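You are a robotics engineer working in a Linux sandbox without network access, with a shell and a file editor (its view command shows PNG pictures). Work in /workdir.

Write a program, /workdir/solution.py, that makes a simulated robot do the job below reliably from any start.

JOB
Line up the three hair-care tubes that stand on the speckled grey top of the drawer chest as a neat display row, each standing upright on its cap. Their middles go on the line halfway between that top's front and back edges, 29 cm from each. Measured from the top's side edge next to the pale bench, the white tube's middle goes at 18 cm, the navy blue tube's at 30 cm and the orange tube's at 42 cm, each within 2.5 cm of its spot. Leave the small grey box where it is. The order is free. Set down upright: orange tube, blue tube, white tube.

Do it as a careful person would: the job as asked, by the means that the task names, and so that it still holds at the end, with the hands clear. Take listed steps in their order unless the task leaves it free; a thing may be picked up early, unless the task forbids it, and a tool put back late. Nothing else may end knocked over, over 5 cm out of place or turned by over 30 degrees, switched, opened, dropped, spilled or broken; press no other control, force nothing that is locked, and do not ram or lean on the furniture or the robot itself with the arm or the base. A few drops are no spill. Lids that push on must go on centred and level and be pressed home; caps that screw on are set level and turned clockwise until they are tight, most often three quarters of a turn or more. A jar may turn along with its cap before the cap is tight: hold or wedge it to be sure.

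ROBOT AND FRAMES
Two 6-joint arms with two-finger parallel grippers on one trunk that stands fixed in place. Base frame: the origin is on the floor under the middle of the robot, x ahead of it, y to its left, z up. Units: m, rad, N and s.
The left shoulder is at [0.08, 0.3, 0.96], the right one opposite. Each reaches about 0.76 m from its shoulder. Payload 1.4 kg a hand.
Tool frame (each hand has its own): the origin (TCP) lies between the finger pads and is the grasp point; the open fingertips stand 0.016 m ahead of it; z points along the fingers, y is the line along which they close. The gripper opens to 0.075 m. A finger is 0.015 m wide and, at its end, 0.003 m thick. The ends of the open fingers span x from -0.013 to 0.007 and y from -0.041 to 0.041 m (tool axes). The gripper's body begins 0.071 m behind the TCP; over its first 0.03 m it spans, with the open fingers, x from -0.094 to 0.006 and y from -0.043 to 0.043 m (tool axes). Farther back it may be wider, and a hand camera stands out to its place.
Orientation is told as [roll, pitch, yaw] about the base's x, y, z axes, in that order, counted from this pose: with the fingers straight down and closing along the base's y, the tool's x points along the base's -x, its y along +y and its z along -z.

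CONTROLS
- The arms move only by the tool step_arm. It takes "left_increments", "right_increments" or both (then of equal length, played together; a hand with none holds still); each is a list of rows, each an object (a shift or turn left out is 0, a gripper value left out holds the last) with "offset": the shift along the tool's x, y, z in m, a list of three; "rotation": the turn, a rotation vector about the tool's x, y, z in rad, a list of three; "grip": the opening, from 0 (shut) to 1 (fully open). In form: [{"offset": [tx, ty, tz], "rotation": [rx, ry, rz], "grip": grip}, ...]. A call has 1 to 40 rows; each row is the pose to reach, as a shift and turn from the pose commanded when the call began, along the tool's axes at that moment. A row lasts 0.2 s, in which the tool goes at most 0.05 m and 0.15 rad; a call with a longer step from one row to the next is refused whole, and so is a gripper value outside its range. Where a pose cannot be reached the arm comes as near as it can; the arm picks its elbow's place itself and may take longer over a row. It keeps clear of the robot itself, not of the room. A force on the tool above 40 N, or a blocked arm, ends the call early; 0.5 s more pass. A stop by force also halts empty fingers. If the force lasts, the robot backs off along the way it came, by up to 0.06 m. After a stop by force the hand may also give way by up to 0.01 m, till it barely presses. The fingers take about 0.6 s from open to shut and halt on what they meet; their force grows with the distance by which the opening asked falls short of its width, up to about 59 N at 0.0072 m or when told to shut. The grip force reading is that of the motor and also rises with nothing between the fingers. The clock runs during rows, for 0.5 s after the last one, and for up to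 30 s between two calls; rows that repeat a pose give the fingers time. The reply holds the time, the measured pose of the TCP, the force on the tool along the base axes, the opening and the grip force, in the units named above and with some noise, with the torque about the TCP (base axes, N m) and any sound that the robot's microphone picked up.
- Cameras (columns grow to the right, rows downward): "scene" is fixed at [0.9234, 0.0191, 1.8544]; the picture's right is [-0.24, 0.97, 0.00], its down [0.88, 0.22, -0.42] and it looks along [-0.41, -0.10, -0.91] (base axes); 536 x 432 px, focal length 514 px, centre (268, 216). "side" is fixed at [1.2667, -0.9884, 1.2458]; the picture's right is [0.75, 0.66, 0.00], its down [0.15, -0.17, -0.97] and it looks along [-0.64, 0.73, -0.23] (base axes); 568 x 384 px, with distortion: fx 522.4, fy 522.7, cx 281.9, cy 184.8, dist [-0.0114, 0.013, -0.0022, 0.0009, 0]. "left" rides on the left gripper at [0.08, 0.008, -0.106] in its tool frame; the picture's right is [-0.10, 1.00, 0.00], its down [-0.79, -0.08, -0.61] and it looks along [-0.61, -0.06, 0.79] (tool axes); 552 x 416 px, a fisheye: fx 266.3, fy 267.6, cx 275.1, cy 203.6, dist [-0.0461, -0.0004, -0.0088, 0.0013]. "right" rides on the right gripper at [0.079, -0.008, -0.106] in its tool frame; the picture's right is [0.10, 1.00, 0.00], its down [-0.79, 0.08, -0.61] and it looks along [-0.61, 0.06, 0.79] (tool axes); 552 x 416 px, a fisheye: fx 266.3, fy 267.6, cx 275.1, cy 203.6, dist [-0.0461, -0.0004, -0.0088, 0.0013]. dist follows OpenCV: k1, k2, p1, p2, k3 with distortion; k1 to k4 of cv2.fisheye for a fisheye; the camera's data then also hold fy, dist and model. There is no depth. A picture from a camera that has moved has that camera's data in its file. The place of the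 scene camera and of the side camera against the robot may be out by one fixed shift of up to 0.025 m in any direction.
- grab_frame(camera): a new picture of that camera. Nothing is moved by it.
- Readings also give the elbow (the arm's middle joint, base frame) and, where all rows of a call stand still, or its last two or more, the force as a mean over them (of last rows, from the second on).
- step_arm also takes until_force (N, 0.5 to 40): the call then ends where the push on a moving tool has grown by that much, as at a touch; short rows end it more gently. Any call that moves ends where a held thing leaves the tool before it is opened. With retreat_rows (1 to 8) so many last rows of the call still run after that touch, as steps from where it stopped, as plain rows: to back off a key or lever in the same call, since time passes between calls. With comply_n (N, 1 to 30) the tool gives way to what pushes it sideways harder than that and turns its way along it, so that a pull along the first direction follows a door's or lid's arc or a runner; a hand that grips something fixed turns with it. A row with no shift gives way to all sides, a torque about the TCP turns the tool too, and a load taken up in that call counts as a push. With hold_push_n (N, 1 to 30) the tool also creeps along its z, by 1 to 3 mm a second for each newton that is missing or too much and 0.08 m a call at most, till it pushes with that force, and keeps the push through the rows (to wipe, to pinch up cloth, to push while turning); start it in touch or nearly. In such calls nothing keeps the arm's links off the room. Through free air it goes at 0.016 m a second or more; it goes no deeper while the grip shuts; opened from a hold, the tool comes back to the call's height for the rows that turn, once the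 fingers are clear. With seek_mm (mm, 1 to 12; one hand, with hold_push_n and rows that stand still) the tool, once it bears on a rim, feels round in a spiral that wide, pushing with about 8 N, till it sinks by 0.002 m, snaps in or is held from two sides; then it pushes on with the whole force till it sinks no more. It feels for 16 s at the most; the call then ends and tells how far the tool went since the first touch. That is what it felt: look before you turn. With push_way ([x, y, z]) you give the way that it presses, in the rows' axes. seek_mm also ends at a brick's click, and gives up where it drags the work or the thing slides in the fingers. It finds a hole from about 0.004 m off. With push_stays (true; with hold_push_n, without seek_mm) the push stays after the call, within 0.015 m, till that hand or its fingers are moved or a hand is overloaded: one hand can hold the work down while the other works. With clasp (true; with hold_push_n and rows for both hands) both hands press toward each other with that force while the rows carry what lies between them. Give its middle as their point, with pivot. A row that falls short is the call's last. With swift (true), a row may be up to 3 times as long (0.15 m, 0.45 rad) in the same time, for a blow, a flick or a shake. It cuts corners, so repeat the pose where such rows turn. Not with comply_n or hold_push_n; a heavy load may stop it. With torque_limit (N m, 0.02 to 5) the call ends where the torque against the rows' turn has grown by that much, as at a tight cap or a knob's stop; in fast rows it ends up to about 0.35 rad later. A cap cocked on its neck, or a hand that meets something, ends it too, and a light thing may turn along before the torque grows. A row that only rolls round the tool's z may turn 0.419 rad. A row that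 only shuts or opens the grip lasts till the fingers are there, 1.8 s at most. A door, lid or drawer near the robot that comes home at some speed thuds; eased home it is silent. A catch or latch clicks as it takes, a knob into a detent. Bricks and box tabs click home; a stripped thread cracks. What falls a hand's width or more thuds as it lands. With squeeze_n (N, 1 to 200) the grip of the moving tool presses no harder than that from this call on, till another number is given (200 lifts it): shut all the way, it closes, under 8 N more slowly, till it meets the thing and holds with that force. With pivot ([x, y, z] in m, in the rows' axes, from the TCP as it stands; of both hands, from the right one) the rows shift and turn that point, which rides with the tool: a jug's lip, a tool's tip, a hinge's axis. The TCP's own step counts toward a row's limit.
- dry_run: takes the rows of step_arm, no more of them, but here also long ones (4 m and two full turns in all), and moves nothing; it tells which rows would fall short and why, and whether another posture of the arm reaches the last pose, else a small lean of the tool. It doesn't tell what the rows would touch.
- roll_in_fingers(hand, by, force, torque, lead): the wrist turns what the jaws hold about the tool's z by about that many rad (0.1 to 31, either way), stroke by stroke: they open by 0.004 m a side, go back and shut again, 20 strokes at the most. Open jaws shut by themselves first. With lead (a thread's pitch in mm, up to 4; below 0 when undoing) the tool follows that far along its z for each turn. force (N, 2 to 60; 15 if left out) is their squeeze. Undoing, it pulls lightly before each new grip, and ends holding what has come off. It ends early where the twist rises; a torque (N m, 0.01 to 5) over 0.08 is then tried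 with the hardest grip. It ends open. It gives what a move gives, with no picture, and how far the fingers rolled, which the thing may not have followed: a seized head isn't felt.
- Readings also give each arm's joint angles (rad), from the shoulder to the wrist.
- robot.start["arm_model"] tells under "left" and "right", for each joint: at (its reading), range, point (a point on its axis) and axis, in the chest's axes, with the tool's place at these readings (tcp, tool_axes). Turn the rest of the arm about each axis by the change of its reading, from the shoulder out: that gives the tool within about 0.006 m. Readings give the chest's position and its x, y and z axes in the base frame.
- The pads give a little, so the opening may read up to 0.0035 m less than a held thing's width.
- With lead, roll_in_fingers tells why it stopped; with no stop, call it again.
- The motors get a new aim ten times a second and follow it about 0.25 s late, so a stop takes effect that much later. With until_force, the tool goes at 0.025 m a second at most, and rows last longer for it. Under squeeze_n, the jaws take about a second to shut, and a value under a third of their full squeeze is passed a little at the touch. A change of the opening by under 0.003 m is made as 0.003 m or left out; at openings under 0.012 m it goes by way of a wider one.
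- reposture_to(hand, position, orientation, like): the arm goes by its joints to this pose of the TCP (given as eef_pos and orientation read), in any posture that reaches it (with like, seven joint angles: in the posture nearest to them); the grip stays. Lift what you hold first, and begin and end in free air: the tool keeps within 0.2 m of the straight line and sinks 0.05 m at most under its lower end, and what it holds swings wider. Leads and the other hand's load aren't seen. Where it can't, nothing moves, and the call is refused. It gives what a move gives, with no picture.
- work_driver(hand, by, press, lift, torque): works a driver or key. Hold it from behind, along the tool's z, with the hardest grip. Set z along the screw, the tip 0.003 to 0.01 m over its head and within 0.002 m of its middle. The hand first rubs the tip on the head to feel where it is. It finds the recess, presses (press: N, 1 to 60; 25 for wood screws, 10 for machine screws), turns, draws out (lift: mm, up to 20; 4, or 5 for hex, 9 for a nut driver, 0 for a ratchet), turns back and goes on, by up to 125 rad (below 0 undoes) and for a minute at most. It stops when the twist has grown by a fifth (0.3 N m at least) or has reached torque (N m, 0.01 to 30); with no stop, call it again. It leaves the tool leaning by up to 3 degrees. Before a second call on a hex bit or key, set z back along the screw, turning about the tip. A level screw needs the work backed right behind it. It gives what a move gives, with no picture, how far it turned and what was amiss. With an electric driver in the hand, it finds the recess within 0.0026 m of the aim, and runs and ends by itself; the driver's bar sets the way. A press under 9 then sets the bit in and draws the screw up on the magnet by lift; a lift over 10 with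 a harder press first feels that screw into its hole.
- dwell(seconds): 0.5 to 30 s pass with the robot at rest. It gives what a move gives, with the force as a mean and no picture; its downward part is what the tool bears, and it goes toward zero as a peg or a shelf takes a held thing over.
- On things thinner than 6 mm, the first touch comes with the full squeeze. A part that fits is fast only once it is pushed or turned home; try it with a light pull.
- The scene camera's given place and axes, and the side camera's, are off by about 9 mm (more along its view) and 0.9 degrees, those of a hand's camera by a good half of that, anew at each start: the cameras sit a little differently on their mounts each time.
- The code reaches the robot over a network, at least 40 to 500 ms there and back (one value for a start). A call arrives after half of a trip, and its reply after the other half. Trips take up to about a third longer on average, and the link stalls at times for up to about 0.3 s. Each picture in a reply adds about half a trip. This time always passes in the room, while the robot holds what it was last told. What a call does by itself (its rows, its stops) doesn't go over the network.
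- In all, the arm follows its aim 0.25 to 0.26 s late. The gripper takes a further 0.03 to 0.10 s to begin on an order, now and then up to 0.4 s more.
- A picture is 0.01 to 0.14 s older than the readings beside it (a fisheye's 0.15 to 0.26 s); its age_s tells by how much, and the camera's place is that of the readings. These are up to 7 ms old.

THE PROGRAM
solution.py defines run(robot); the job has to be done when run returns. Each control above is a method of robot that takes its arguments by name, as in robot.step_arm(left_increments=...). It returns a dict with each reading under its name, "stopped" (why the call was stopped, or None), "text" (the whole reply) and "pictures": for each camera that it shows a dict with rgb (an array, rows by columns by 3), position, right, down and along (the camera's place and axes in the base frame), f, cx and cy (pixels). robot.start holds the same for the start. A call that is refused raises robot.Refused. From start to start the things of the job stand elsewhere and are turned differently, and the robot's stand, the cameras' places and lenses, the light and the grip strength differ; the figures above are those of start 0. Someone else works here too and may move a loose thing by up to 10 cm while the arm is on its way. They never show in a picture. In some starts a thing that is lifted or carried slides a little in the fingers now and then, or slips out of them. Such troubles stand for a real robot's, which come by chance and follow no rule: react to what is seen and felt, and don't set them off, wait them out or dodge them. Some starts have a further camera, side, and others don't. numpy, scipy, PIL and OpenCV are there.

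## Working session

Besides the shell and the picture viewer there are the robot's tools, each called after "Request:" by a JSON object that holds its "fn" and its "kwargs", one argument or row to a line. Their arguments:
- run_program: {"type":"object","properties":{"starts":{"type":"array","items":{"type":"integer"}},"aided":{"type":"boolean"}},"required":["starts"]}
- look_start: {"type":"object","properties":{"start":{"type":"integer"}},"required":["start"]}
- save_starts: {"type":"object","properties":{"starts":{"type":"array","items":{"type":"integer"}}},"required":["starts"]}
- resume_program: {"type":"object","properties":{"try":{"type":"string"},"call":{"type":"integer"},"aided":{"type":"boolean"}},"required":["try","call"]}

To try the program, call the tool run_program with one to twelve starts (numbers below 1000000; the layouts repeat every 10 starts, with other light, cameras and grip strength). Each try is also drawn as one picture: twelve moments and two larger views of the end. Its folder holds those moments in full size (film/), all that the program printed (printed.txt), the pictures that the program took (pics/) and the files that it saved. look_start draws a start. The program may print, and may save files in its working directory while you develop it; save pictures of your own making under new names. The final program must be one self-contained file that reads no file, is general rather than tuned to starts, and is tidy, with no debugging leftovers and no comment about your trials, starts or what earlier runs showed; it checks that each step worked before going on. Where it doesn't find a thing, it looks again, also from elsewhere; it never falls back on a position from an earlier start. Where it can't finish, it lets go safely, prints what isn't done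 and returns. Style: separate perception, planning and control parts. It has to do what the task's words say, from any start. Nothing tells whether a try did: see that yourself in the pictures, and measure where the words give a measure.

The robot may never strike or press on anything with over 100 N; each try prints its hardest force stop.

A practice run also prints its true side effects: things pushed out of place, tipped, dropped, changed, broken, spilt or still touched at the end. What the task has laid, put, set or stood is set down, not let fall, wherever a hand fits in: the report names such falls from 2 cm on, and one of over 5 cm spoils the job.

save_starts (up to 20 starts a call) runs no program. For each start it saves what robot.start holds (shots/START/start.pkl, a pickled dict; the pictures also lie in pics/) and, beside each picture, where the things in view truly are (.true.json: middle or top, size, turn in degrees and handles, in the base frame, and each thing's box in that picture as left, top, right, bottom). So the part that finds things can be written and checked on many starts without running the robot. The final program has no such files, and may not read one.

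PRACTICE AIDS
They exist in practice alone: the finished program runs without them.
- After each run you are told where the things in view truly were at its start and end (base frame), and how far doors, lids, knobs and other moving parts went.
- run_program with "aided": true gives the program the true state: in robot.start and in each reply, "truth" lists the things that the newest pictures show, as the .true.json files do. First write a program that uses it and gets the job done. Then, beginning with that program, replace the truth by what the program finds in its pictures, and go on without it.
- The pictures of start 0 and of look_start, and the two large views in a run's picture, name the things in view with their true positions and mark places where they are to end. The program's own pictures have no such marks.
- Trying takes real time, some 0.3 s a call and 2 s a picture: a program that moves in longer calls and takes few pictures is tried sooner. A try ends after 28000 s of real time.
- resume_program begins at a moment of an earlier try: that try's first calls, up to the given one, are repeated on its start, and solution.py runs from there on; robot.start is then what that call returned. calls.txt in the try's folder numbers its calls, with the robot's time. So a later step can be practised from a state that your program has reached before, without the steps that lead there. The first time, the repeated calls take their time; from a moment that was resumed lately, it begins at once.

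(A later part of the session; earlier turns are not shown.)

Request:
{"fn": "run_program", "kwargs": {
  "starts": [70,71,72,73,74,75,76,77,78,79]
}}

```text
start 70: the program ran to its end; ended at 209 s after 117 calls; force stops 0; side effects: none; picture: runs/040_start70/film.png
truly, at the start (base frame, m): orange conditioner tube middle [0.5, -0.018, 0.969], turned 110.0 degrees; supply chest worktop top [0.62, 0.02, 0.87], turned 90.0 degrees; navy hair mask tube middle [0.52, 0.112, 0.974], turned 60.0 degrees; white scalp cream tube middle [0.51, -0.158, 0.959], turned 130.0 degrees; scalp cream flip lid middle [0.51, -0.158, 0.873], turned to -0.0 degrees (shut 0.0, open 150.0); hair mask flip lid middle [0.52, 0.112, 0.873], turned to -0.0 degrees (shut 0.0, open 150.0); conditioner flip lid middle [0.5, -0.018, 0.873], turned to -0.0 degrees (shut 0.0, open 150.0)
truly, at the end (base frame, m): orange conditioner tube middle [0.625, -0.098, 0.969], turned 87.0 degrees; supply chest worktop top [0.62, 0.02, 0.87], turned 90.0 degrees; navy hair mask tube middle [0.626, 0.02, 0.974], turned 52.0 degrees; white scalp cream tube middle [0.625, 0.143, 0.959], turned 147.0 degrees
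truly, parts that move: scalp cream flip lid turns from 0 (shut) to 150 (open) degrees: -0 at the start, -0 to -0 on the way, -0 at the end; hair mask flip lid turns from 0 (shut) to 150 (open) degrees: -0 at the start, -0 to -0 on the way, -0 at the end; conditioner flip lid turns from 0 (shut) to 150 (open) degrees: -0 at the start, -0 to -0 on the way, -0 at the end; top supply chest drawer slides from 0 (shut) to 445 (open) mm: 0 at the start, 0 to 0 on the way, 0 at the end
Done: the orange tube stands 7 mm from its spot.
Done: the navy tube stands 5 mm from its spot.
Done: the white tube stands 6 mm from its spot.

start 71: the program ran to its end; ended at 214 s after 115 calls; force stops 0; side effects: none; picture: runs/040_start71/film.png
truly, at the start (base frame, m): orange conditioner tube middle [0.5, -0.094, 0.969], turned 110.0 degrees; supply chest worktop top [0.62, -0.03, 0.87], turned 90.0 degrees; navy hair mask tube middle [0.52, 0.036, 0.974], turned 60.0 degrees; white scalp cream tube middle [0.51, -0.234, 0.959], turned 130.0 degrees; scalp cream flip lid middle [0.51, -0.234, 0.873], turned to -0.0 degrees (shut 0.0, open 150.0); conditioner flip lid middle [0.5, -0.094, 0.873], turned to -0.0 degrees (shut 0.0, open 150.0); hair mask flip lid middle [0.52, 0.036, 0.873], turned to -0.0 degrees (shut 0.0, open 150.0)
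truly, at the end (base frame, m): orange conditioner tube middle [0.617, -0.151, 0.969], turned 79.0 degrees; supply chest worktop top [0.62, -0.03, 0.87], turned 90.0 degrees; navy hair mask tube middle [0.623, -0.032, 0.974], turned 61.0 degrees; white scalp cream tube middle [0.625, 0.089, 0.959], turned 146.0 degrees
truly, parts that move: scalp cream flip lid turns from 0 (shut) to 150 (open) degrees: -0 at the start, -0 to -0 on the way, -0 at the end; conditioner flip lid turns from 0 (shut) to 150 (open) degrees: -0 at the start, -0 to -0 on the way, -0 at the end; hair mask flip lid turns from 0 (shut) to 150 (open) degrees: -0 at the start, -0 to -0 on the way, -0 at the end; top supply chest drawer slides from 0 (shut) to 445 (open) mm: 0 at the start, 0 to 0 on the way, 0 at the end; second supply chest drawer slides from 0 (shut) to 445 (open) mm: 0 at the start, 0 to 0 on the way, 0 at the end
Done: the orange tube stands 2 mm from its spot.
Done: the navy tube stands 4 mm from its spot.
Done: the white tube stands 6 mm from its spot.

start 72: the program ran to its end; ended at 268 s after 157 calls; force stops 0; side effects: none; picture: runs/040_start72/film.png
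truly, at the start (base frame, m): orange conditioner tube middle [0.55, 0.134, 0.969], turned 110.0 degrees; supply chest worktop top [0.67, 0.02, 0.87], turned 90.0 degrees; navy hair mask tube middle [0.57, 0.264, 0.974], turned 60.0 degrees; white scalp cream tube middle [0.56, -0.006, 0.959], turned 130.0 degrees; hair mask flip lid middle [0.57, 0.264, 0.873], turned to -0.0 degrees (shut 0.0, open 150.0); conditioner flip lid middle [0.55, 0.134, 0.873], turned to -0.0 degrees (shut 0.0, open 150.0); scalp cream flip lid middle [0.56, -0.006, 0.873], turned to -0.0 degrees (shut 0.0, open 150.0)
truly, at the end (base frame, m): orange conditioner tube middle [0.668, -0.098, 0.969], turned 94.0 degrees; supply chest worktop top [0.67, 0.02, 0.87], turned 90.0 degrees; navy hair mask tube middle [0.678, 0.015, 0.974], turned 57.0 degrees; white scalp cream tube middle [0.672, 0.138, 0.959], turned 172.0 degrees
truly, parts that move: hair mask flip lid turns from 0 (shut) to 150 (open) degrees: -0 at the start, -0 to -0 on the way, -0 at the end; conditioner flip lid turns from 0 (shut) to 150 (open) degrees: -0 at the start, -0 to -0 on the way, -0 at the end; scalp cream flip lid turns from 0 (shut) to 150 (open) degrees: -0 at the start, -0 to -0 on the way, -0 at the end; top supply chest drawer slides from 0 (shut) to 445 (open) mm: 0 at the start, 0 to 0 on the way, 0 at the end; second supply chest drawer slides from 0 (shut) to 445 (open) mm: 0 at the start, 0 to 0 on the way, 0 at the end
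Done: the orange tube stands 7 mm from its spot.
Done: the navy tube stands 6 mm from its spot.
Done: the white tube stands 0 mm from its spot.

start 73: the program ran to its end; ended at 299 s after 131 calls; force stops 0; side effects: none; picture: runs/040_start73/film.png
truly, at the start (base frame, m): orange conditioner tube middle [0.431, -0.03, 0.969], turned 110.0 degrees; supply chest worktop top [0.62, -0.03, 0.87], turned 90.0 degrees; navy hair mask tube middle [0.451, 0.1, 0.974], turned 60.0 degrees; white scalp cream tube middle [0.441, -0.17, 0.959], turned 130.0 degrees; scalp cream flip lid middle [0.441, -0.17, 0.873], turned to -0.0 degrees (shut 0.0, open 150.0); hair mask flip lid middle [0.451, 0.1, 0.873], turned to -0.0 degrees (shut 0.0, open 150.0); conditioner flip lid middle [0.431, -0.03, 0.873], turned to -0.0 degrees (shut 0.0, open 150.0)
truly, at the end (base frame, m): orange conditioner tube middle [0.631, -0.146, 0.969], turned 150.0 degrees; supply chest worktop top [0.62, -0.03, 0.87], turned 90.0 degrees; navy hair mask tube middle [0.622, -0.025, 0.974], turned 60.0 degrees; white scalp cream tube middle [0.609, 0.093, 0.959], turned 112.0 degrees
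truly, parts that move: scalp cream flip lid turns from 0 (shut) to 150 (open) degrees: -0 at the start, -0 to -0 on the way, -0 at the end; hair mask flip lid turns from 0 (shut) to 150 (open) degrees: -0 at the start, -0 to -0 on the way, -0 at the end; conditioner flip lid turns from 0 (shut) to 150 (open) degrees: -0 at the start, -0 to -0 on the way, -0 at the end; top supply chest drawer slides from 0 (shut) to 445 (open) mm: 0 at the start, 0 to 0 on the way, 0 at the end; second supply chest drawer slides from 0 (shut) to 445 (open) mm: 0 at the start, 0 to 0 on the way, 0 at the end
Done: the orange tube stands 10 mm from its spot.
Done: the navy tube stands 5 mm from its spot.
Done: the white tube stands 12 mm from its spot.

start 74: the program ran to its end; ended at 237 s after 144 calls; force stops 0; side effects: none; picture: runs/040_start74/film.png
truly, at the start (base frame, m): orange conditioner tube middle [0.5, -0.038, 0.969], turned 110.0 degrees; supply chest worktop top [0.62, 0.02, 0.87], turned 90.0 degrees; navy hair mask tube middle [0.52, 0.092, 0.974], turned 60.0 degrees; white scalp cream tube middle [0.51, -0.178, 0.959], turned 130.0 degrees; scalp cream flip lid middle [0.51, -0.178, 0.873], turned to -0.0 degrees (shut 0.0, open 150.0); hair mask flip lid middle [0.52, 0.092, 0.873], turned to -0.0 degrees (shut 0.0, open 150.0); conditioner flip lid middle [0.5, -0.038, 0.873], turned to -0.0 degrees (shut 0.0, open 150.0)
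truly, at the end (base frame, m): orange conditioner tube middle [0.618, -0.104, 0.969], turned 96.0 degrees; supply chest worktop top [0.62, 0.02, 0.87], turned 90.0 degrees; navy hair mask tube middle [0.623, 0.023, 0.974], turned 60.0 degrees; white scalp cream tube middle [0.619, 0.137, 0.959], turned 139.0 degrees; scalp cream flip lid middle [0.619, 0.137, 0.873], turned to -0.0 degrees (shut 0.0, open 150.0)
truly, parts that move: scalp cream flip lid turns from 0 (shut) to 150 (open) degrees: -0 at the start, -0 to -0 on the way, -0 at the end; hair mask flip lid turns from 0 (shut) to 150 (open) degrees: -0 at the start, -0 to -0 on the way, -0 at the end; conditioner flip lid turns from 0 (shut) to 150 (open) degrees: -0 at the start, -0 to -0 on the way, -0 at the end; top supply chest drawer slides from 0 (shut) to 445 (open) mm: 0 at the start, 0 to 0 on the way, 0 at the end; second supply chest drawer slides from 0 (shut) to 445 (open) mm: 0 at the start, 0 to 0 on the way, 0 at the end
Done: the orange tube stands 2 mm from its spot.
Done: the navy tube stands 4 mm from its spot.
Done: the white tube stands 2 mm from its spot.

start 75: the program ran to its end; ended at 203 s after 117 calls; force stops 0; side effects: none; picture: runs/040_start75/film.png
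truly, at the start (base frame, m): orange conditioner tube middle [0.432, 0.02, 0.969], turned 110.0 degrees; supply chest worktop top [0.62, 0.02, 0.87], turned 90.0 degrees; navy hair mask tube middle [0.452, 0.15, 0.974], turned 60.0 degrees; white scalp cream tube middle [0.442, -0.12, 0.959], turned 130.0 degrees; hair mask flip lid middle [0.452, 0.15, 0.873], turned to -0.0 degrees (shut 0.0, open 150.0); scalp cream flip lid middle [0.442, -0.12, 0.873], turned to -0.0 degrees (shut 0.0, open 150.0); conditioner flip lid middle [0.432, 0.02, 0.873], turned to -0.0 degrees (shut 0.0, open 150.0)
truly, at the end (base frame, m): orange conditioner tube middle [0.616, -0.103, 0.969], turned 86.0 degrees; supply chest worktop top [0.62, 0.02, 0.87], turned 90.0 degrees; navy hair mask tube middle [0.625, 0.021, 0.974], turned 60.0 degrees; white scalp cream tube middle [0.626, 0.138, 0.959], turned 146.0 degrees
truly, parts that move: hair mask flip lid turns from 0 (shut) to 150 (open) degrees: -0 at the start, -0 to -0 on the way, -0 at the end; scalp cream flip lid turns from 0 (shut) to 150 (open) degrees: -0 at the start, -0 to -0 on the way, -0 at the end; conditioner flip lid turns from 0 (shut) to 150 (open) degrees: -0 at the start, -0 to -0 on the way, -0 at the end; top supply chest drawer slides from 0 (shut) to 445 (open) mm: 0 at the start, 0 to 0 on the way, 0 at the end; second supply chest drawer slides from 0 (shut) to 445 (open) mm: 0 at the start, 0 to 0 on the way, 0 at the end
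Done: the orange tube stands 4 mm from its spot.
Done: the navy tube stands 4 mm from its spot.
Done: the white tube stands 5 mm from its spot.

start 76: the program ran to its end; ended at 212 s after 132 calls; force stops 0; side effects: none; picture: runs/040_start76/film.png
truly, at the start (base frame, m): orange conditioner tube middle [0.455, -0.03, 0.969], turned 110.0 degrees; supply chest worktop top [0.67, -0.03, 0.87], turned 90.0 degrees; navy hair mask tube middle [0.475, 0.1, 0.974], turned 60.0 degrees; white scalp cream tube middle [0.465, -0.17, 0.959], turned 130.0 degrees; scalp cream flip lid middle [0.465, -0.17, 0.873], turned to -0.0 degrees (shut 0.0, open 150.0); hair mask flip lid middle [0.475, 0.1, 0.873], turned to -0.0 degrees (shut 0.0, open 150.0); conditioner flip lid middle [0.455, -0.03, 0.873], turned to -0.0 degrees (shut 0.0, open 150.0)
truly, at the end (base frame, m): orange conditioner tube middle [0.666, -0.145, 0.969], turned 142.0 degrees; supply chest worktop top [0.67, -0.03, 0.87], turned 90.0 degrees; navy hair mask tube middle [0.666, -0.034, 0.974], turned 25.0 degrees; white scalp cream tube middle [0.67, 0.082, 0.959], turned 140.0 degrees
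truly, parts that move: scalp cream flip lid turns from 0 (shut) to 150 (open) degrees: -0 at the start, -0 to -0 on the way, -0 at the end; hair mask flip lid turns from 0 (shut) to 150 (open) degrees: -0 at the start, -0 to -0 on the way, -0 at the end; conditioner flip lid turns from 0 (shut) to 150 (open) degrees: -0 at the start, -0 to -0 on the way, -0 at the end; top supply chest drawer slides from 0 (shut) to 445 (open) mm: 0 at the start, 0 to 0 on the way, 0 at the end; second supply chest drawer slides from 0 (shut) to 445 (open) mm: 0 at the start, 0 to 0 on the way, 0 at the end
Done: the orange tube stands 7 mm from its spot.
Done: the navy tube stands 6 mm from its spot.
Done: the white tube stands 7 mm from its spot.

start 77: the program ran to its end; ended at 272 s after 157 calls; force stops 0; side effects: none; picture: runs/040_start77/film.png
truly, at the start (base frame, m): orange conditioner tube middle [0.5, 0.13, 0.969], turned 110.0 degrees; supply chest worktop top [0.62, 0.02, 0.87], turned 90.0 degrees; navy hair mask tube middle [0.52, 0.26, 0.974], turned 60.0 degrees; white scalp cream tube middle [0.51, -0.01, 0.959], turned 130.0 degrees; hair mask flip lid middle [0.52, 0.26, 0.873], turned to -0.0 degrees (shut 0.0, open 150.0); conditioner flip lid middle [0.5, 0.13, 0.873], turned to -0.0 degrees (shut 0.0, open 150.0); scalp cream flip lid middle [0.51, -0.01, 0.873], turned to -0.0 degrees (shut 0.0, open 150.0)
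truly, at the end (base frame, m): orange conditioner tube middle [0.621, -0.104, 0.969], turned 78.0 degrees; supply chest worktop top [0.62, 0.02, 0.87], turned 90.0 degrees; navy hair mask tube middle [0.622, 0.014, 0.974], turned 58.0 degrees; white scalp cream tube middle [0.621, 0.14, 0.959], turned 163.0 degrees
truly, parts that move: hair mask flip lid turns from 0 (shut) to 150 (open) degrees: -0 at the start, -0 to -0 on the way, -0 at the end; conditioner flip lid turns from 0 (shut) to 150 (open) degrees: -0 at the start, -0 to -0 on the way, -0 at the end; scalp cream flip lid turns from 0 (shut) to 150 (open) degrees: -0 at the start, -0 to -0 on the way, -0 at the end; top supply chest drawer slides from 0 (shut) to 445 (open) mm: 0 at the start, 0 to 0 on the way, 0 at the end; second supply chest drawer slides from 0 (shut) to 445 (open) mm: 0 at the start, 0 to 0 on the way, 0 at the end
Done: the orange tube stands 4 mm from its spot.
Done: the navy tube stands 6 mm from its spot.
Done: the white tube stands 1 mm from its spot.

start 78: the program ran to its end; ended at 217 s after 114 calls; force stops 0; side effects: none; picture: runs/040_start78/film.png
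truly, at the start (base frame, m): orange conditioner tube middle [0.5, -0.087, 0.969], turned 110.0 degrees; supply chest worktop top [0.62, 0.02, 0.87], turned 90.0 degrees; navy hair mask tube middle [0.52, 0.043, 0.974], turned 60.0 degrees; white scalp cream tube middle [0.51, -0.227, 0.959], turned 130.0 degrees; scalp cream flip lid middle [0.51, -0.227, 0.873], turned to -0.0 degrees (shut 0.0, open 150.0); hair mask flip lid middle [0.52, 0.043, 0.873], turned to -0.0 degrees (shut 0.0, open 150.0); conditioner flip lid middle [0.5, -0.087, 0.873], turned to -0.0 degrees (shut 0.0, open 150.0); top supply chest drawer middle [0.686, 0.02, 0.744], slid to 0.0 (shut 0.0, open 0.445)
truly, at the end (base frame, m): orange conditioner tube middle [0.615, -0.098, 0.969], turned 95.0 degrees; supply chest worktop top [0.62, 0.02, 0.87], turned 90.0 degrees; navy hair mask tube middle [0.621, 0.018, 0.974], turned 53.0 degrees; white scalp cream tube middle [0.625, 0.141, 0.959], turned 148.0 degrees
truly, parts that move: scalp cream flip lid turns from 0 (shut) to 150 (open) degrees: -0 at the start, -0 to -0 on the way, -0 at the end; hair mask flip lid turns from 0 (shut) to 150 (open) degrees: -0 at the start, -0 to -0 on the way, -0 at the end; conditioner flip lid turns from 0 (shut) to 150 (open) degrees: -0 at the start, -0 to -0 on the way, -0 at the end; top supply chest drawer slides from 0 (shut) to 445 (open) mm: 0 at the start, 0 to 0 on the way, 0 at the end; second supply chest drawer slides from 0 (shut) to 445 (open) mm: 0 at the start, 0 to 0 on the way, 0 at the end
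Done: the orange tube stands 4 mm from its spot.
Done: the navy tube stands 3 mm from its spot.
Done: the white tube stands 6 mm from its spot.

start 79: the program ran to its end; ended at 207 s after 114 calls; force stops 0; side effects: none; picture: runs/040_start79/film.png
truly, at the start (base frame, m): orange conditioner tube middle [0.55, 0.012, 0.969], turned 110.0 degrees; supply chest worktop top [0.67, 0.07, 0.87], turned 90.0 degrees; navy hair mask tube middle [0.57, 0.142, 0.974], turned 60.0 degrees; white scalp cream tube middle [0.56, -0.128, 0.959], turned 130.0 degrees; scalp cream flip lid middle [0.56, -0.128, 0.873], turned to -0.0 degrees (shut 0.0, open 150.0); hair mask flip lid middle [0.57, 0.142, 0.873], turned to -0.0 degrees (shut 0.0, open 150.0); conditioner flip lid middle [0.55, 0.012, 0.873], turned to -0.0 degrees (shut 0.0, open 150.0)
truly, at the end (base frame, m): orange conditioner tube middle [0.668, -0.055, 0.969], turned 95.0 degrees; supply chest worktop top [0.67, 0.07, 0.87], turned 90.0 degrees; navy hair mask tube middle [0.672, 0.07, 0.974], turned 60.0 degrees; white scalp cream tube middle [0.665, 0.19, 0.959], turned 147.0 degrees
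truly, parts that move: scalp cream flip lid turns from 0 (shut) to 150 (open) degrees: -0 at the start, -0 to -0 on the way, -0 at the end; hair mask flip lid turns from 0 (shut) to 150 (open) degrees: -0 at the start, -0 to -0 on the way, -0 at the end; conditioner flip lid turns from 0 (shut) to 150 (open) degrees: -0 at the start, -0 to -0 on the way, -0 at the end; top supply chest drawer slides from 0 (shut) to 445 (open) mm: 0 at the start, 0 to 0 on the way, 0 at the end
Done: the orange tube stands 4 mm from its spot.
Done: the navy tube stands 3 mm from its spot.
Done: the white tube stands 4 mm from its spot.
```

```bash
cd /workdir; cmp solution.py dev/final_v4.py && echo "solution == v4"; python - <<'E'
import numpy as np
# start: top xy, orange, navy, white (true end positions from the run report)
d={70:((.62,.02),(.625,-.098),(.626,.02),(.625,.143)),
71:((.62,-.03),(.617,-.151),(.623,-.032),(.625,.089)),
72:((.67,.02),(.668,-.098),(.678,.015),(.672,.138)),
73:((.62,-.03),(.631,-.146),(.622,-.025),(.609,.093)),
74:((.62,.02),(.618,-.104),(.623,.023),(.619,.137)),
75:((.62,.02),(.616,-.103),(.625,.021),(.626,.138)),
76:((.67,-.03),(.666,-.145),(.666,-.034),(.67,.082)),
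77:((.62,.02),(.621,-.104),(.622,.014),(.621,.14)),
78:((.62,.02),(.615,-.098),(.621,.018),(.625,.141)),
79:((.67,.07),(.668,-.055),(.672,.07),(.665,.19))}
for s,(t,*p) in d.items():
    print(s,[round(1000*float(np.hypot(q[0]-t[0],q[1]-t[1]-o))) for q,o in zip(p,(-.12,0,.12))])
E
for s in 70 71 72 73 74 75 76 77 78 79; do echo "== $s"; cat runs/040_start$s/printed.txt | grep -v '^Done'; done; ls dev | head -80
```

```text
solution == v4
70 [5, 6, 6]
71 [3, 4, 5]
72 [3, 9, 3]
73 [12, 5, 11]
74 [4, 4, 3]
75 [5, 5, 6]
76 [6, 6, 8]
77 [4, 6, 1]
78 [5, 2, 5]
79 [5, 2, 5]
== 70
== 71
== 72
== 73
== 74
== 75
== 76
== 77
== 78
== 79
__pycache__
aid.py
b2_top_debug.py
cam.py
close.sh
core.py
data.py
dbgplan.py
events.py
faults.py
final_v1.py
final_v2.py
final_v3.py
final_v4.py
fing.py
grips.py
kin.py
mk_scenes.py
mk_topcache.py
moved.py
newtop.py
plan.txt
plotplan.py
r_close.py
replay_quick.py
replay_scene.py
src_before_rescue
src_v1
src_v2
src_v2_final
src_v2a
src_v3
stub.py
stub_faults.py
stub_side.py
stub_topple.py
summ.py
t62.py
t_absent.py
t_cands.py
t_chain.py
t_close.py
t_fill.py
t_first.py
t_full.py
t_like.py
t_maps.py
t_newtop.py
t_post.py
t_raise.py
t_replay.py
t_rescue.py
t_scene.py
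t_scene2.py
t_shade.py
t_side.py
t_side2.py
t_starts.py
t_stress.py
t_stress2.py
t_strips.py
t_style.py
t_top.py
t_track.py
t_w.py
topcache.pkl
tops.pkl
tops2.pkl
topset.py
truthlay.py
unwrap.py
v1.py
v2.py
v3.py
v4.py
v5.py
```

View /workdir/runs/040_start73/film.png

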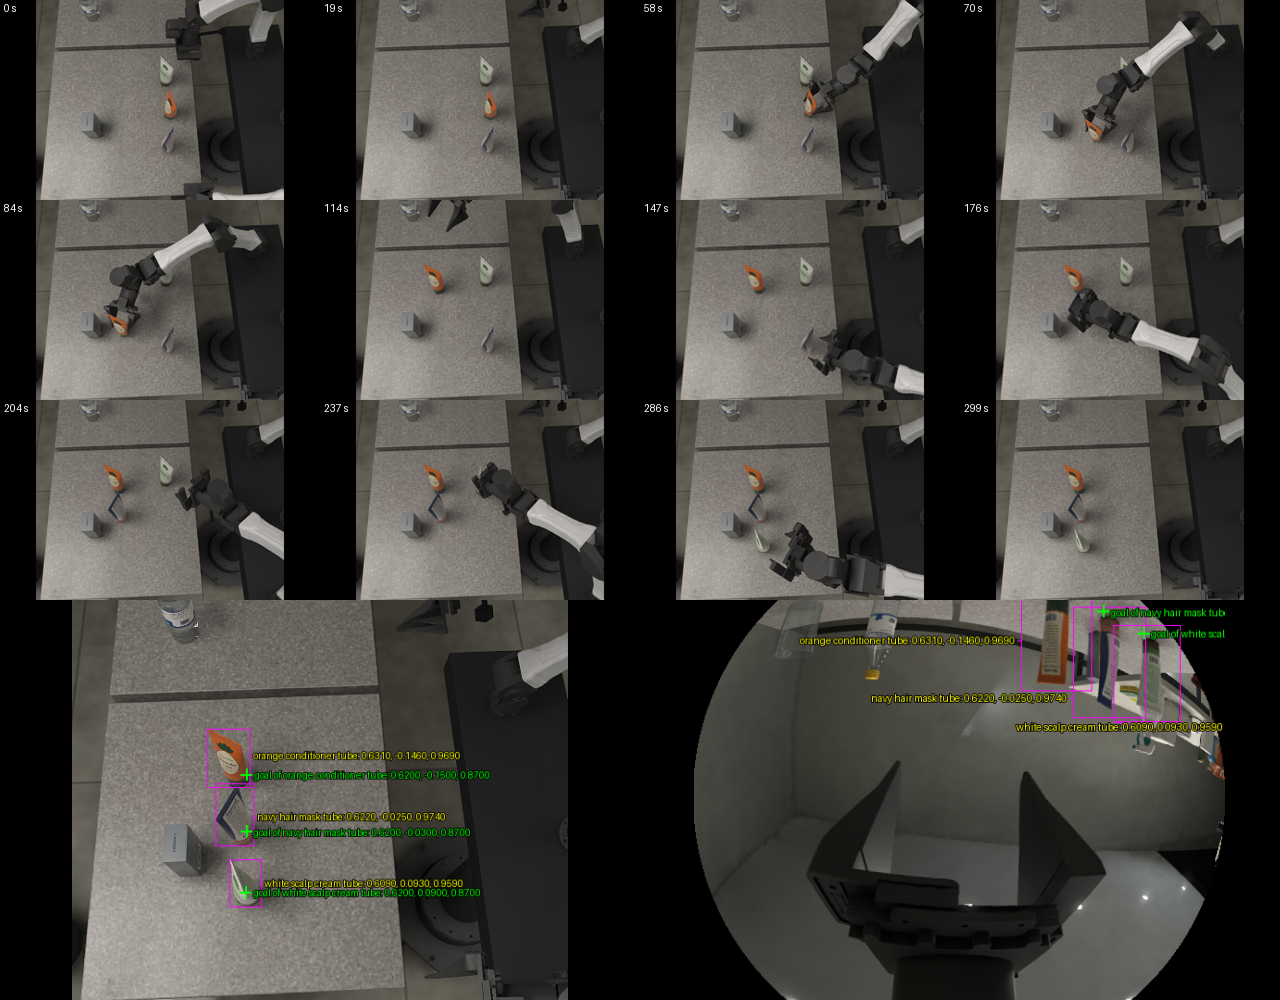

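```bash
cd /workdir; sed -n 420,800p solution.py
```

```text
    for scale in 0.25, 0.15, 0.08, 0.08:
        weight = 1 / (1 + ((colours - fitted)**2).sum(-1, keepdims=True) / (3 * scale**2))
        factors = np.linalg.lstsq(weight * terms[used], weight * colours, rcond=None)[0]
        fitted = terms[used] @ factors
    return np.exp(np.clip(terms @ factors, fitted.min(0), fitted.max(0)))


def tint(colour, softness, light_weight):
    """Colours relative to the top's as two bounded hue coordinates and a bounded brightness."""
    red, green, blue = np.moveaxis(colour, -1, 0)
    total = red + green + blue + 0.3
    hue = np.stack([(red - green) / 1.414, (2 * blue - red - green) / 2.449], -1) / total[..., None]
    hue /= np.sqrt((hue**2).sum(-1, keepdims=True) + softness**2)
    return np.concatenate([hue, light_weight * np.tanh(np.log(total / 3.3) / 0.35)[..., None]], -1).astype(np.float32)


@dataclass(frozen=True)
class Skin:
    """A thing's surface as small patches: their middles, their areas as outward vectors, and their colours."""
    points: np.ndarray
    areas: np.ndarray
    colours: np.ndarray


def tube_skin(make, rows, columns, up_to=None):
    lower = np.linspace(0, BAND_HEIGHT, 2 * max(1, rows // 6) + 1)
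    heights = np.r_[lower, np.linspace(BAND_HEIGHT, up_to or make.length, rows + 1)[1:]][:, None]
    corners = make.surface(heights, np.linspace(0, 2 * np.pi, columns + 1))
    areas = np.cross(corners[1:, 1:] - corners[:-1, :-1], corners[1:, :-1] - corners[:-1, 1:]) / 2
    points = (corners[1:, 1:] + corners[:-1, :-1] + corners[1:, :-1] + corners[:-1, 1:]).reshape(-1, 3) / 4
    x, y, z = points.T
    along = (z - BAND_HEIGHT) / (make.length - BAND_HEIGHT)
    parts = [(z < BAND_HEIGHT / 2, make.cap), (z < BAND_HEIGHT, make.band),
             ((y < 0) & (np.hypot(x / 0.022, (along - 0.45) / 0.275) < 1), make.label),
             ((y < 0) & (np.hypot(x / 0.016, (along - 0.795) / 0.07) < 1), make.band),
             ((y > 0) & (np.abs(x) < 0.0205) & (along > 0.02) & (along < 0.91), make.label)]
    colours = np.select([where[:, None] for where, _ in parts], [np.array(COLOURS[name]) for _, name in parts],
                        np.array(COLOURS[make.body]))
    return Skin(points, areas.reshape(-1, 3), colours)


def box_skin(cells):
    steps = (np.arange(cells) + 0.5) / cells - 0.5
    face = np.stack(np.broadcast_arrays(steps[:, None], steps, 0.5), -1).reshape(-1, 3)
    faces = [(side * np.roll(face, k, 1), side * np.roll(UP, k)) for k in range(3) for side in (1, -1)]
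    points = np.vstack([(patches + UP / 2) * BOX_SIZE for patches, _ in faces])
    areas = np.repeat([normal * BOX_SIZE.prod() / BOX_SIZE for _, normal in faces], cells**2, 0) / cells**2
    return Skin(points, areas, np.tile(COLOURS["blue grey"], (len(points), 1)))


@dataclass(frozen=True)
class Model:
    """How a thing is matched: its skins, its ways to rest with the yaws to try, and the settings of its tint."""
    fine: Skin
    rough: Skin
    postures: tuple
    style: tuple


# In shade, white is no brighter than the top: its faint hue has to count for more, and its brightness for less.
MODELS = {name: Model(tube_skin(make, 24, 28), tube_skin(make, 7, 8), ((STANDING, 6), (LYING[0], 16), (LYING[1], 16)),
                      (0.03, 0.3) if make.body == "white" else (0.05, 0.5)) for name, make in MAKES.items()}
MODELS["grey box"] = Model(box_skin(10), box_skin(3), ((STANDING, 3),), (0.02, 0.0))


@dataclass(frozen=True)
class Match:
    """Likeness is near 1 where a thing is seen and near 0 where it is not; the score also grows with its size."""
    pose: Pose
    score: float
    likeness: float


class Matcher:
    """Rates poses of a thing by how much of a picture's colours its skin explains. Hidden pixels do not count."""

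    def __init__(self, view, colours, style, hidden=False):
        self.view, self.style = view, style
        self.tints = {0.0: tint(colours, *style)}
        self.counted = np.pad(np.ones(view.size[::-1] - 2, np.float32), 1) * np.logical_not(hidden)

    def rate(self, skin, places, axes, sigma=0.0):
        """Score and likeness of each pose, in the picture blurred by sigma."""
        if sigma not in self.tints:
            self.tints[sigma] = blur(self.tints[0.0], sigma)
        camera = ((self.view.pose.place - places)[:, None] @ axes)[:, 0]
        facing = np.maximum(camera @ skin.areas.T - (skin.points * skin.areas).sum(-1), 0)
        square = (camera**2).sum(-1)[:, None] - 2 * camera @ skin.points.T + (skin.points**2).sum(-1)
        pixel_count = facing / (square * np.sqrt(square)) * self.view.focal.prod()
        pixels = self.view.project(places[:, None] + skin.points @ np.swapaxes(axes, 1, 2))
        seen, expected = sample(self.tints[sigma], pixels), tint(skin.colours, *self.style)
        whole_power = pixel_count @ (expected**2).sum(-1) + 1e-9
        pixel_count *= sample(self.counted, pixels)
        expected_power = np.maximum(pixel_count @ (expected**2).sum(-1), 0.3 * whole_power)
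        seen_power = np.maximum((pixel_count * (seen**2).sum(-1)).sum(-1), 0.4 * expected_power)
        strength = (pixel_count * (seen * expected).sum(-1)).sum(-1) / np.sqrt(expected_power)
        likeness = strength / np.sqrt(seen_power)
        return strength * likeness**2, likeness

    def match(self, skin, pose):
        score, likeness = self.rate(skin, pose.place[None], pose.axes[None])
        return Match(pose, float(score[0]), float(likeness[0]))


class TopSearch:
    """Finds things that rest on the top in one picture, one after the other, given where they were last.
    A hand's fisheye shows much of the room behind the things, so its matches have to be closer."""
    STANDING_ODDS = 1.5     # a half-hidden standing tube can pass for a lying one

    def __init__(self, view, layout):
        self.view, self.top, self.things, self.claimed = view, layout.top, dict(layout.things), set()
        self.faint, self.clear, self.sure = (0.78, 0.78, 0.78) if view.fisheye else (0.5, 0.66, 0.73)
        self.colours = view.relative_to(top_grey(view, self.top, smooth=True))
        self.off_top = ~view.hull(self.top.apply(TOP_POINTS))

    def resting(self, posture, spots):
        """Places and axes of a thing at spots (x, y, yaw)."""
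        spin = about_z(spots[:, 2])
        return spots * [1, 1, 0] + self.top.place[2] * UP + spin @ posture.place, spin @ posture.axes

    def refine(self, matcher, model, posture, spot):
        for sigma, spread in (2.0, [0.005, 0.005, 0.15]), (0.0, [0.002, 0.002, 0.08]):
            spot, _ = climb(lambda spots: matcher.rate(model.fine, *self.resting(posture, spots), sigma)[0],
                            spot, spread, rounds=5, count=40)
        places, axes = self.resting(posture, spot[None])
        return matcher.match(model.fine, Pose(places[0], axes[0]))

    def anywhere(self, matcher, model, posture, turns):
        """The best match of a posture, out of several peaks of a rough search of the whole top."""
        grid = self.top.apply(np.mgrid[-0.29:0.29:0.013, -0.30:0.30:0.013, :1].reshape(3, -1).T)[:, :2]
        layers = [np.c_[grid, np.full(len(grid), yaw)] for yaw in np.arange(turns) * 2 * np.pi / turns]
        scores = np.concatenate([matcher.rate(model.rough, *self.resting(posture, spots), 2.0)[0] for spots in layers])
        spots, matches = np.vstack(layers), []
        for _ in range(4):
            peak = spots[scores.argmax()]
            scores[np.linalg.norm(spots[:, :2] - peak[:2], axis=1) < 0.04] = -np.inf
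            near = np.mgrid[-0.012:0.013:0.006, -0.012:0.013:0.006, :2 * np.pi:np.pi / 12].reshape(3, -1).T + peak
            spot = near[matcher.rate(model.fine, *self.resting(posture, near), 2.0)[0].argmax()]
            matches.append(self.refine(matcher, model, posture, spot))
            if matches[-1].likeness > self.sure:
                break
        return max(matches, key=lambda match: match.score)

    def matcher(self, name, posture, others, hide):
        """Other things are painted out, or hide their pixels. Only a standing tube can show beyond the top."""
        covered = np.zeros_like(self.off_top)
        for other in others:
            covered |= self.view.hull(self.things[other].apply(MODELS[other].fine.points))
        blank = covered if name in MAKES and posture is STANDING else covered | self.off_top
        return Matcher(self.view, np.where(blank[..., None], 1, self.colours), MODELS[name].style, covered & hide)

    def near(self, name, pose):
        """The match near a pose, by as much of the thing as those in front of it let show."""
        def distance(thing):
            return flat_distance(spot_of(thing), self.view.pose.place)

        posture = posture_of(pose)
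        nearer = [other for other, thing in self.things.items() if other != name and distance(thing) < distance(pose)]
        return self.refine(self.matcher(name, posture, nearer, hide=True), MODELS[name], posture, spot_of(pose))

    def find(self, name, quick):
        """A thing's pose, or None. A faint match will do where the thing is expected; elsewhere it must be clear.
        Only a quick search stops at the expected place, as a lying tube can pass for a standing one."""
        model, matches = MODELS[name], []
        if name in self.things:
            match = self.near(name, self.things[name])
            if quick and match.likeness > self.sure:
                return match.pose
            matches = [match] if match.likeness > self.faint else []
        for posture, turns in model.postures:
            match = self.anywhere(self.matcher(name, posture, self.claimed, hide=False), model, posture, turns)
            match = self.near(name, match.pose) if match.likeness > self.faint else match
            matches += [match] if match.likeness > self.clear else []
        scores = [match.score * (self.STANDING_ODDS if is_standing(match.pose) else 1) for match in matches]
        return matches[np.argmax(scores)].pose if matches else None

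    def find_all(self, held=None, quick=False):
        """The poses of the things that show. A held thing is taken to be where it was expected."""
        self.claimed = {held} if held else set()
        for name in MODELS:
            pose = name != held and self.find(name, quick)
            if pose:
                self.things[name] = pose
                self.claimed.add(name)
        return {name: self.things[name] for name in self.claimed - {held}}


LOWER_HALF = 0.095


def finger_outline():
    """Points on the outline of the open fingers as the hand camera sees it, and the way out of the finger at each."""
    outer = [(0.007, 0.0388, 0.013), (0.007, 0.0433, -0.015), (0.007, 0.0574, -0.048), (0.007, 0.0605, -0.058)]
    inner = [(-0.006, 0.0375, 0.013), (-0.0215, 0.0375, -0.0085), (-0.037, 0.0375, -0.030)]
    lines = [np.linspace(line[:-1], line[1:], 8, endpoint=False).reshape(-1, 3) for line in (outer, inner)]
    points, outward = np.vstack(lines), np.repeat([[0, 1, 0], [0, -1, 0]], [len(line) for line in lines], 0)
    return np.vstack([points, points * [1, -1, 1]]), np.vstack([outward, -outward])


def mount_error(view, tool):
    """How far the open fingers lie from where the camera's given place puts them, along the tool's axes."""
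    light = np.log(blur(view.rgb.mean(-1), 0.8) + 8)
    points, outward = finger_outline()

    def contrast(shifts, gap):
        outside, inside = (sample(light, view.project(tool.apply(points + way * outward + shifts[:, None])))
                           for way in (gap, -gap))
        return np.tanh((outside - inside) / 0.5).mean(-1) - 0.004 * ((shifts / 0.005)**2).sum(-1)

    shift, _ = climb(lambda shifts: contrast(shifts, 0.003), np.zeros(3), [0.006] * 3, rounds=8)
    return climb(lambda shifts: contrast(shifts, 0.0007), shift, [0.0015] * 3, rounds=8)[0]


class CloseFit:
    """Fits the lower half of a tube, which the gripper neither hides nor shades, to a hand camera's picture."""
    SKINS = {name: tube_skin(make, 30, 32, up_to=LOWER_HALF) for name, make in MAKES.items()}

    def __init__(self, view, grey, name):
        self.view, self.make, self.skin = view, MAKES[name], self.SKINS[name]
        colours = view.relative_to(grey)
        self.matcher = Matcher(view, colours, (0.08, 0.0))
        slope = cv2.Sobel(blur(np.log(colours + 0.1), 0.8), cv2.CV_32F, 1, 0) / 8
        self.edges = np.tanh(np.linalg.norm(slope, axis=-1) / 0.12)

    def outline(self, places, axes):
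        """How strong the picture's edges are along both sides of the tube."""
        heights = np.linspace(0.003, LOWER_HALF, 24)
        wide, thick = self.make.section(heights)
        camera = ((self.view.pose.place - places)[:, None] @ axes)
        u, v = camera[..., 0] / wide, camera[..., 1] / thick
        aside = np.arccos(1 / np.maximum(np.hypot(u, v), 1))
        sides = np.hstack([self.make.surface(heights, np.arctan2(v, u) + way * aside) for way in (-1, 1)])
        return sample(self.edges, self.view.project(places[:, None] + sides @ np.swapaxes(axes, 1, 2))).mean(-1)

    def fit(self, guess, doubt):
        """The match near a guess. The doubt is a shift and a turn about the grip: ahead, to the left and along."""
        pivot, doubt = guess.apply(GRIP_HEIGHT * UP), np.array(doubt)
        left = unit(np.cross(guess.axes[:, 2], pivot - self.view.pose.place))
        frame = np.c_[np.cross(left, guess.axes[:, 2]), left, guess.axes[:, 2]]

        def poses(changes):
            axes = turn(changes[:, 3:] @ frame.T) @ guess.axes
            return pivot + changes[:, :3] @ frame.T - GRIP_HEIGHT * axes[..., 2], axes

        def score(changes, sigma, edge_weight=0.0):
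            colour = np.log(np.maximum(self.matcher.rate(self.skin, *poses(changes), sigma)[0], 0) + 1)
            return 40 * (colour + edge_weight * self.outline(*poses(changes))) - 0.5 * ((changes / doubt)**2).sum(-1)

        tries = np.random.default_rng(0).uniform(-2.3, 2.3, (400, 6)) * doubt * [1, 1, 1, 0.3, 0.3, 1]
        change = tries[score(tries, 5.0).argmax()]
        rough, fine = np.minimum(doubt, [[0.01] * 3 + [0.2] * 3, [0.002] * 3 + [0.025, 0.025, 0.1]])
        change, _ = climb(lambda changes: score(changes, 2.5), change, rough, rounds=8, count=64)
        change, _ = climb(lambda changes: score(changes, 1.0, 1.5), change, fine, rounds=10)
        places, axes = poses(change[None])
        return self.matcher.match(self.skin, Pose(places[0], axes[0]))

    def fit_either_face(self, guess, doubt):
        turned = guess @ Pose(np.zeros(3), about_z(np.pi))
        return max(self.fit(guess, doubt), self.fit(turned, doubt), key=lambda match: match.score)


class Eyes:
    """Takes the pictures and keeps the cameras' corrections."""

    def __init__(self, robot):
        self.robot = robot
        self.scene_camera, self.scene_shift, self.scene_tilt = "scene", np.zeros(3), np.eye(3)
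        self.mounts = {side: tool_pose(robot.start, side).inverse() @ View(robot.start["pictures"][side]).pose
                       for side in SIDES}
        self.corrections = {side: [] for side in SIDES}

    def grab(self, camera):
        return View(self.robot.grab_frame(camera=camera)["pictures"][camera])

    def find_top(self):
        """An empty layout from the first fixed camera that shows the top, or None. That camera watches the scene
        from then on, and the level top shows by how much its height and tilt are out."""
        for camera in "scene", "side":
            found = camera in self.robot.start["pictures"] and TopFinder(self.grab(camera)).find()
            if found:
                self.scene_camera, (top, self.scene_tilt) = camera, found
                self.scene_shift = (TOP_HEIGHT - top.place[2]) * UP
                return Layout(top.shifted(self.scene_shift), {})
        return None

    def register(self, layout, shift):
        """Corrects the scene camera's place, and with it the layout."""
        self.scene_shift = self.scene_shift + shift
        return layout.shifted(shift)

    def survey(self, layout, held=None, quick=False):
        """The layout from a new scene picture; what does not show stays where it was last."""
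        view = self.grab(self.scene_camera)
        view.pose = Pose(view.pose.place + self.scene_shift, self.scene_tilt @ view.pose.axes)
        found = TopSearch(view, layout).find_all(held, quick)
        return Layout(layout.top, {**layout.things, **found}, frozenset(found))

    def fill_in(self, layout, side):
        """Adds what only a hand's camera shows, placed against the nearest thing that both cameras show."""
        found = TopSearch(self.grab(side), layout).find_all()
        for name in found.keys() - layout.seen:
            nearest = min(found.keys() & layout.seen, default=None,
                          key=lambda other: flat_distance(found[other].place, found[name].place))
            shift = layout.things[nearest].place - found[nearest].place if nearest else np.zeros(3)
            layout = replace(layout.with_thing(name, found[name].shifted(shift)), seen=layout.seen | {name})
        return layout

    def close_up(self, side, name, top, fingers_open):
        """A hand camera's picture, ready for fitting a tube, and the tool's pose at that time."""
        view = self.grab(side)
        tool = view.pose @ self.mounts[side].inverse()
        if fingers_open:
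            self.corrections[side].append([mount_error(view, tool), top_grey(view, top, smooth=False)[0, 0]])
        error, grey = np.median(self.corrections[side], 0)
        view.pose = view.pose.shifted(-tool.axes @ error)
        return CloseFit(view, grey, name), tool

# ----------------------------------------------------------------------------------------------------------
# Planning
# ----------------------------------------------------------------------------------------------------------

SLANT = np.radians(70)      # of the fingers from straight down: keeps the hand's body behind a tube's crimp
LOW_GRIP = 0.024            # the tool's height over the top at a lying tube
FINGERS_CLEAR = 0.055       # backed off this far, the fingertips just pass a standing tube's crimp
LIFT = 0.015                # a tube is carried this low, so that it cannot fall far
TRAVEL_HEIGHT = TOP_HEIGHT + 0.305      # the hand camera then clears the tallest tube
TRAVEL_RADIUS, TRAVEL_ASKEW = 0.55, np.radians(40)
HEADINGS = np.radians(np.arange(-80, 81, 8.0))
MOVE_COST = 3.0
MARGINAL_COST = 30.0        # a move that costs more may no longer fit after the next look

# The open hand as balls in the tool frame: x, y, z, radius.
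HAND_BALLS = np.array(
    [(x, side * y, z, radius) for side in (-1, 1) for x, y, z, radius in (
        (-0.003, 0.038, 0.008, 0.009), (-0.008, 0.036, -0.020, 0.015), (-0.010, 0.044, -0.055, 0.019),
        (-0.055, 0.044, -0.058, 0.019), (-0.018, 0.024, -0.088, 0.026), (-0.070, 0.024, -0.088, 0.026))]
    + [(-0.044, 0, -0.125, 0.034), (-0.044, 0, -0.170, 0.038), (-0.100, 0, -0.166, 0.035),
       (0.035, 0, -0.112, 0.014), (0.082, 0, -0.112, 0.022)])
FOREARM_RADIUS = 0.036


def stance(place, heading, slant=SLANT):
    """The tool's x, y, z, heading and slant, for any leading shape. In a stance the fingers close level."""
    return np.stack(np.broadcast_arrays(*np.moveaxis(place, -1, 0), heading, slant), -1)


def pose_of(stances):
    return Pose(stances[..., :3], about_z(stances[..., 3]) @ turn(stances[..., 4:] * [0, -1, 0]) @ FINGERS_DOWN)


def stance_of(tool):
    ahead = unit(np.cross(tool.axes[:, 1], UP))
    return stance(tool.place, bearing(ahead), np.arctan2(tool.axes[:, 2] @ ahead, -tool.axes[2, 2]))


def is_low(grips):
    return grips[..., 2] < TOP_HEIGHT + (LOW_GRIP + GRIP_HEIGHT) / 2


def stand_off(grips):
    """How far back along its fingers the hand stands before and after a grip."""
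    return np.where(is_low(grips), 0.075, 0.115)


def backed_off(tool, back):
    return tool.shifted(-np.asarray(back)[..., None] * tool.axes[..., 2])


class Arm:
    """An arm's links: a turning base, three joints that pitch in one plane, and a wrist that yaws and rolls."""

    def __init__(self, start, side):
        model = start["arm_model"][side]
        chest = Pose(np.array(start["chest position"]), np.array(start["chest axes"]).T)
        joints = [index for index, axis in enumerate(model["axis"]) if any(axis)]
        point = chest.apply(np.array(model["point"])[joints])
        axis = np.array(model["axis"])[joints] @ chest.axes.T
        tool = chest @ Pose(np.array(model["tcp"]), np.array(model["tool_axes"]).T)
        centre = point[4] + axis[4] * ((point[5] - point[4]) @ axis[4])
        self.base = point[0] * [1, 1, 0]
        outward = unit((point[3] - self.base) * [1, 1, 0])
```

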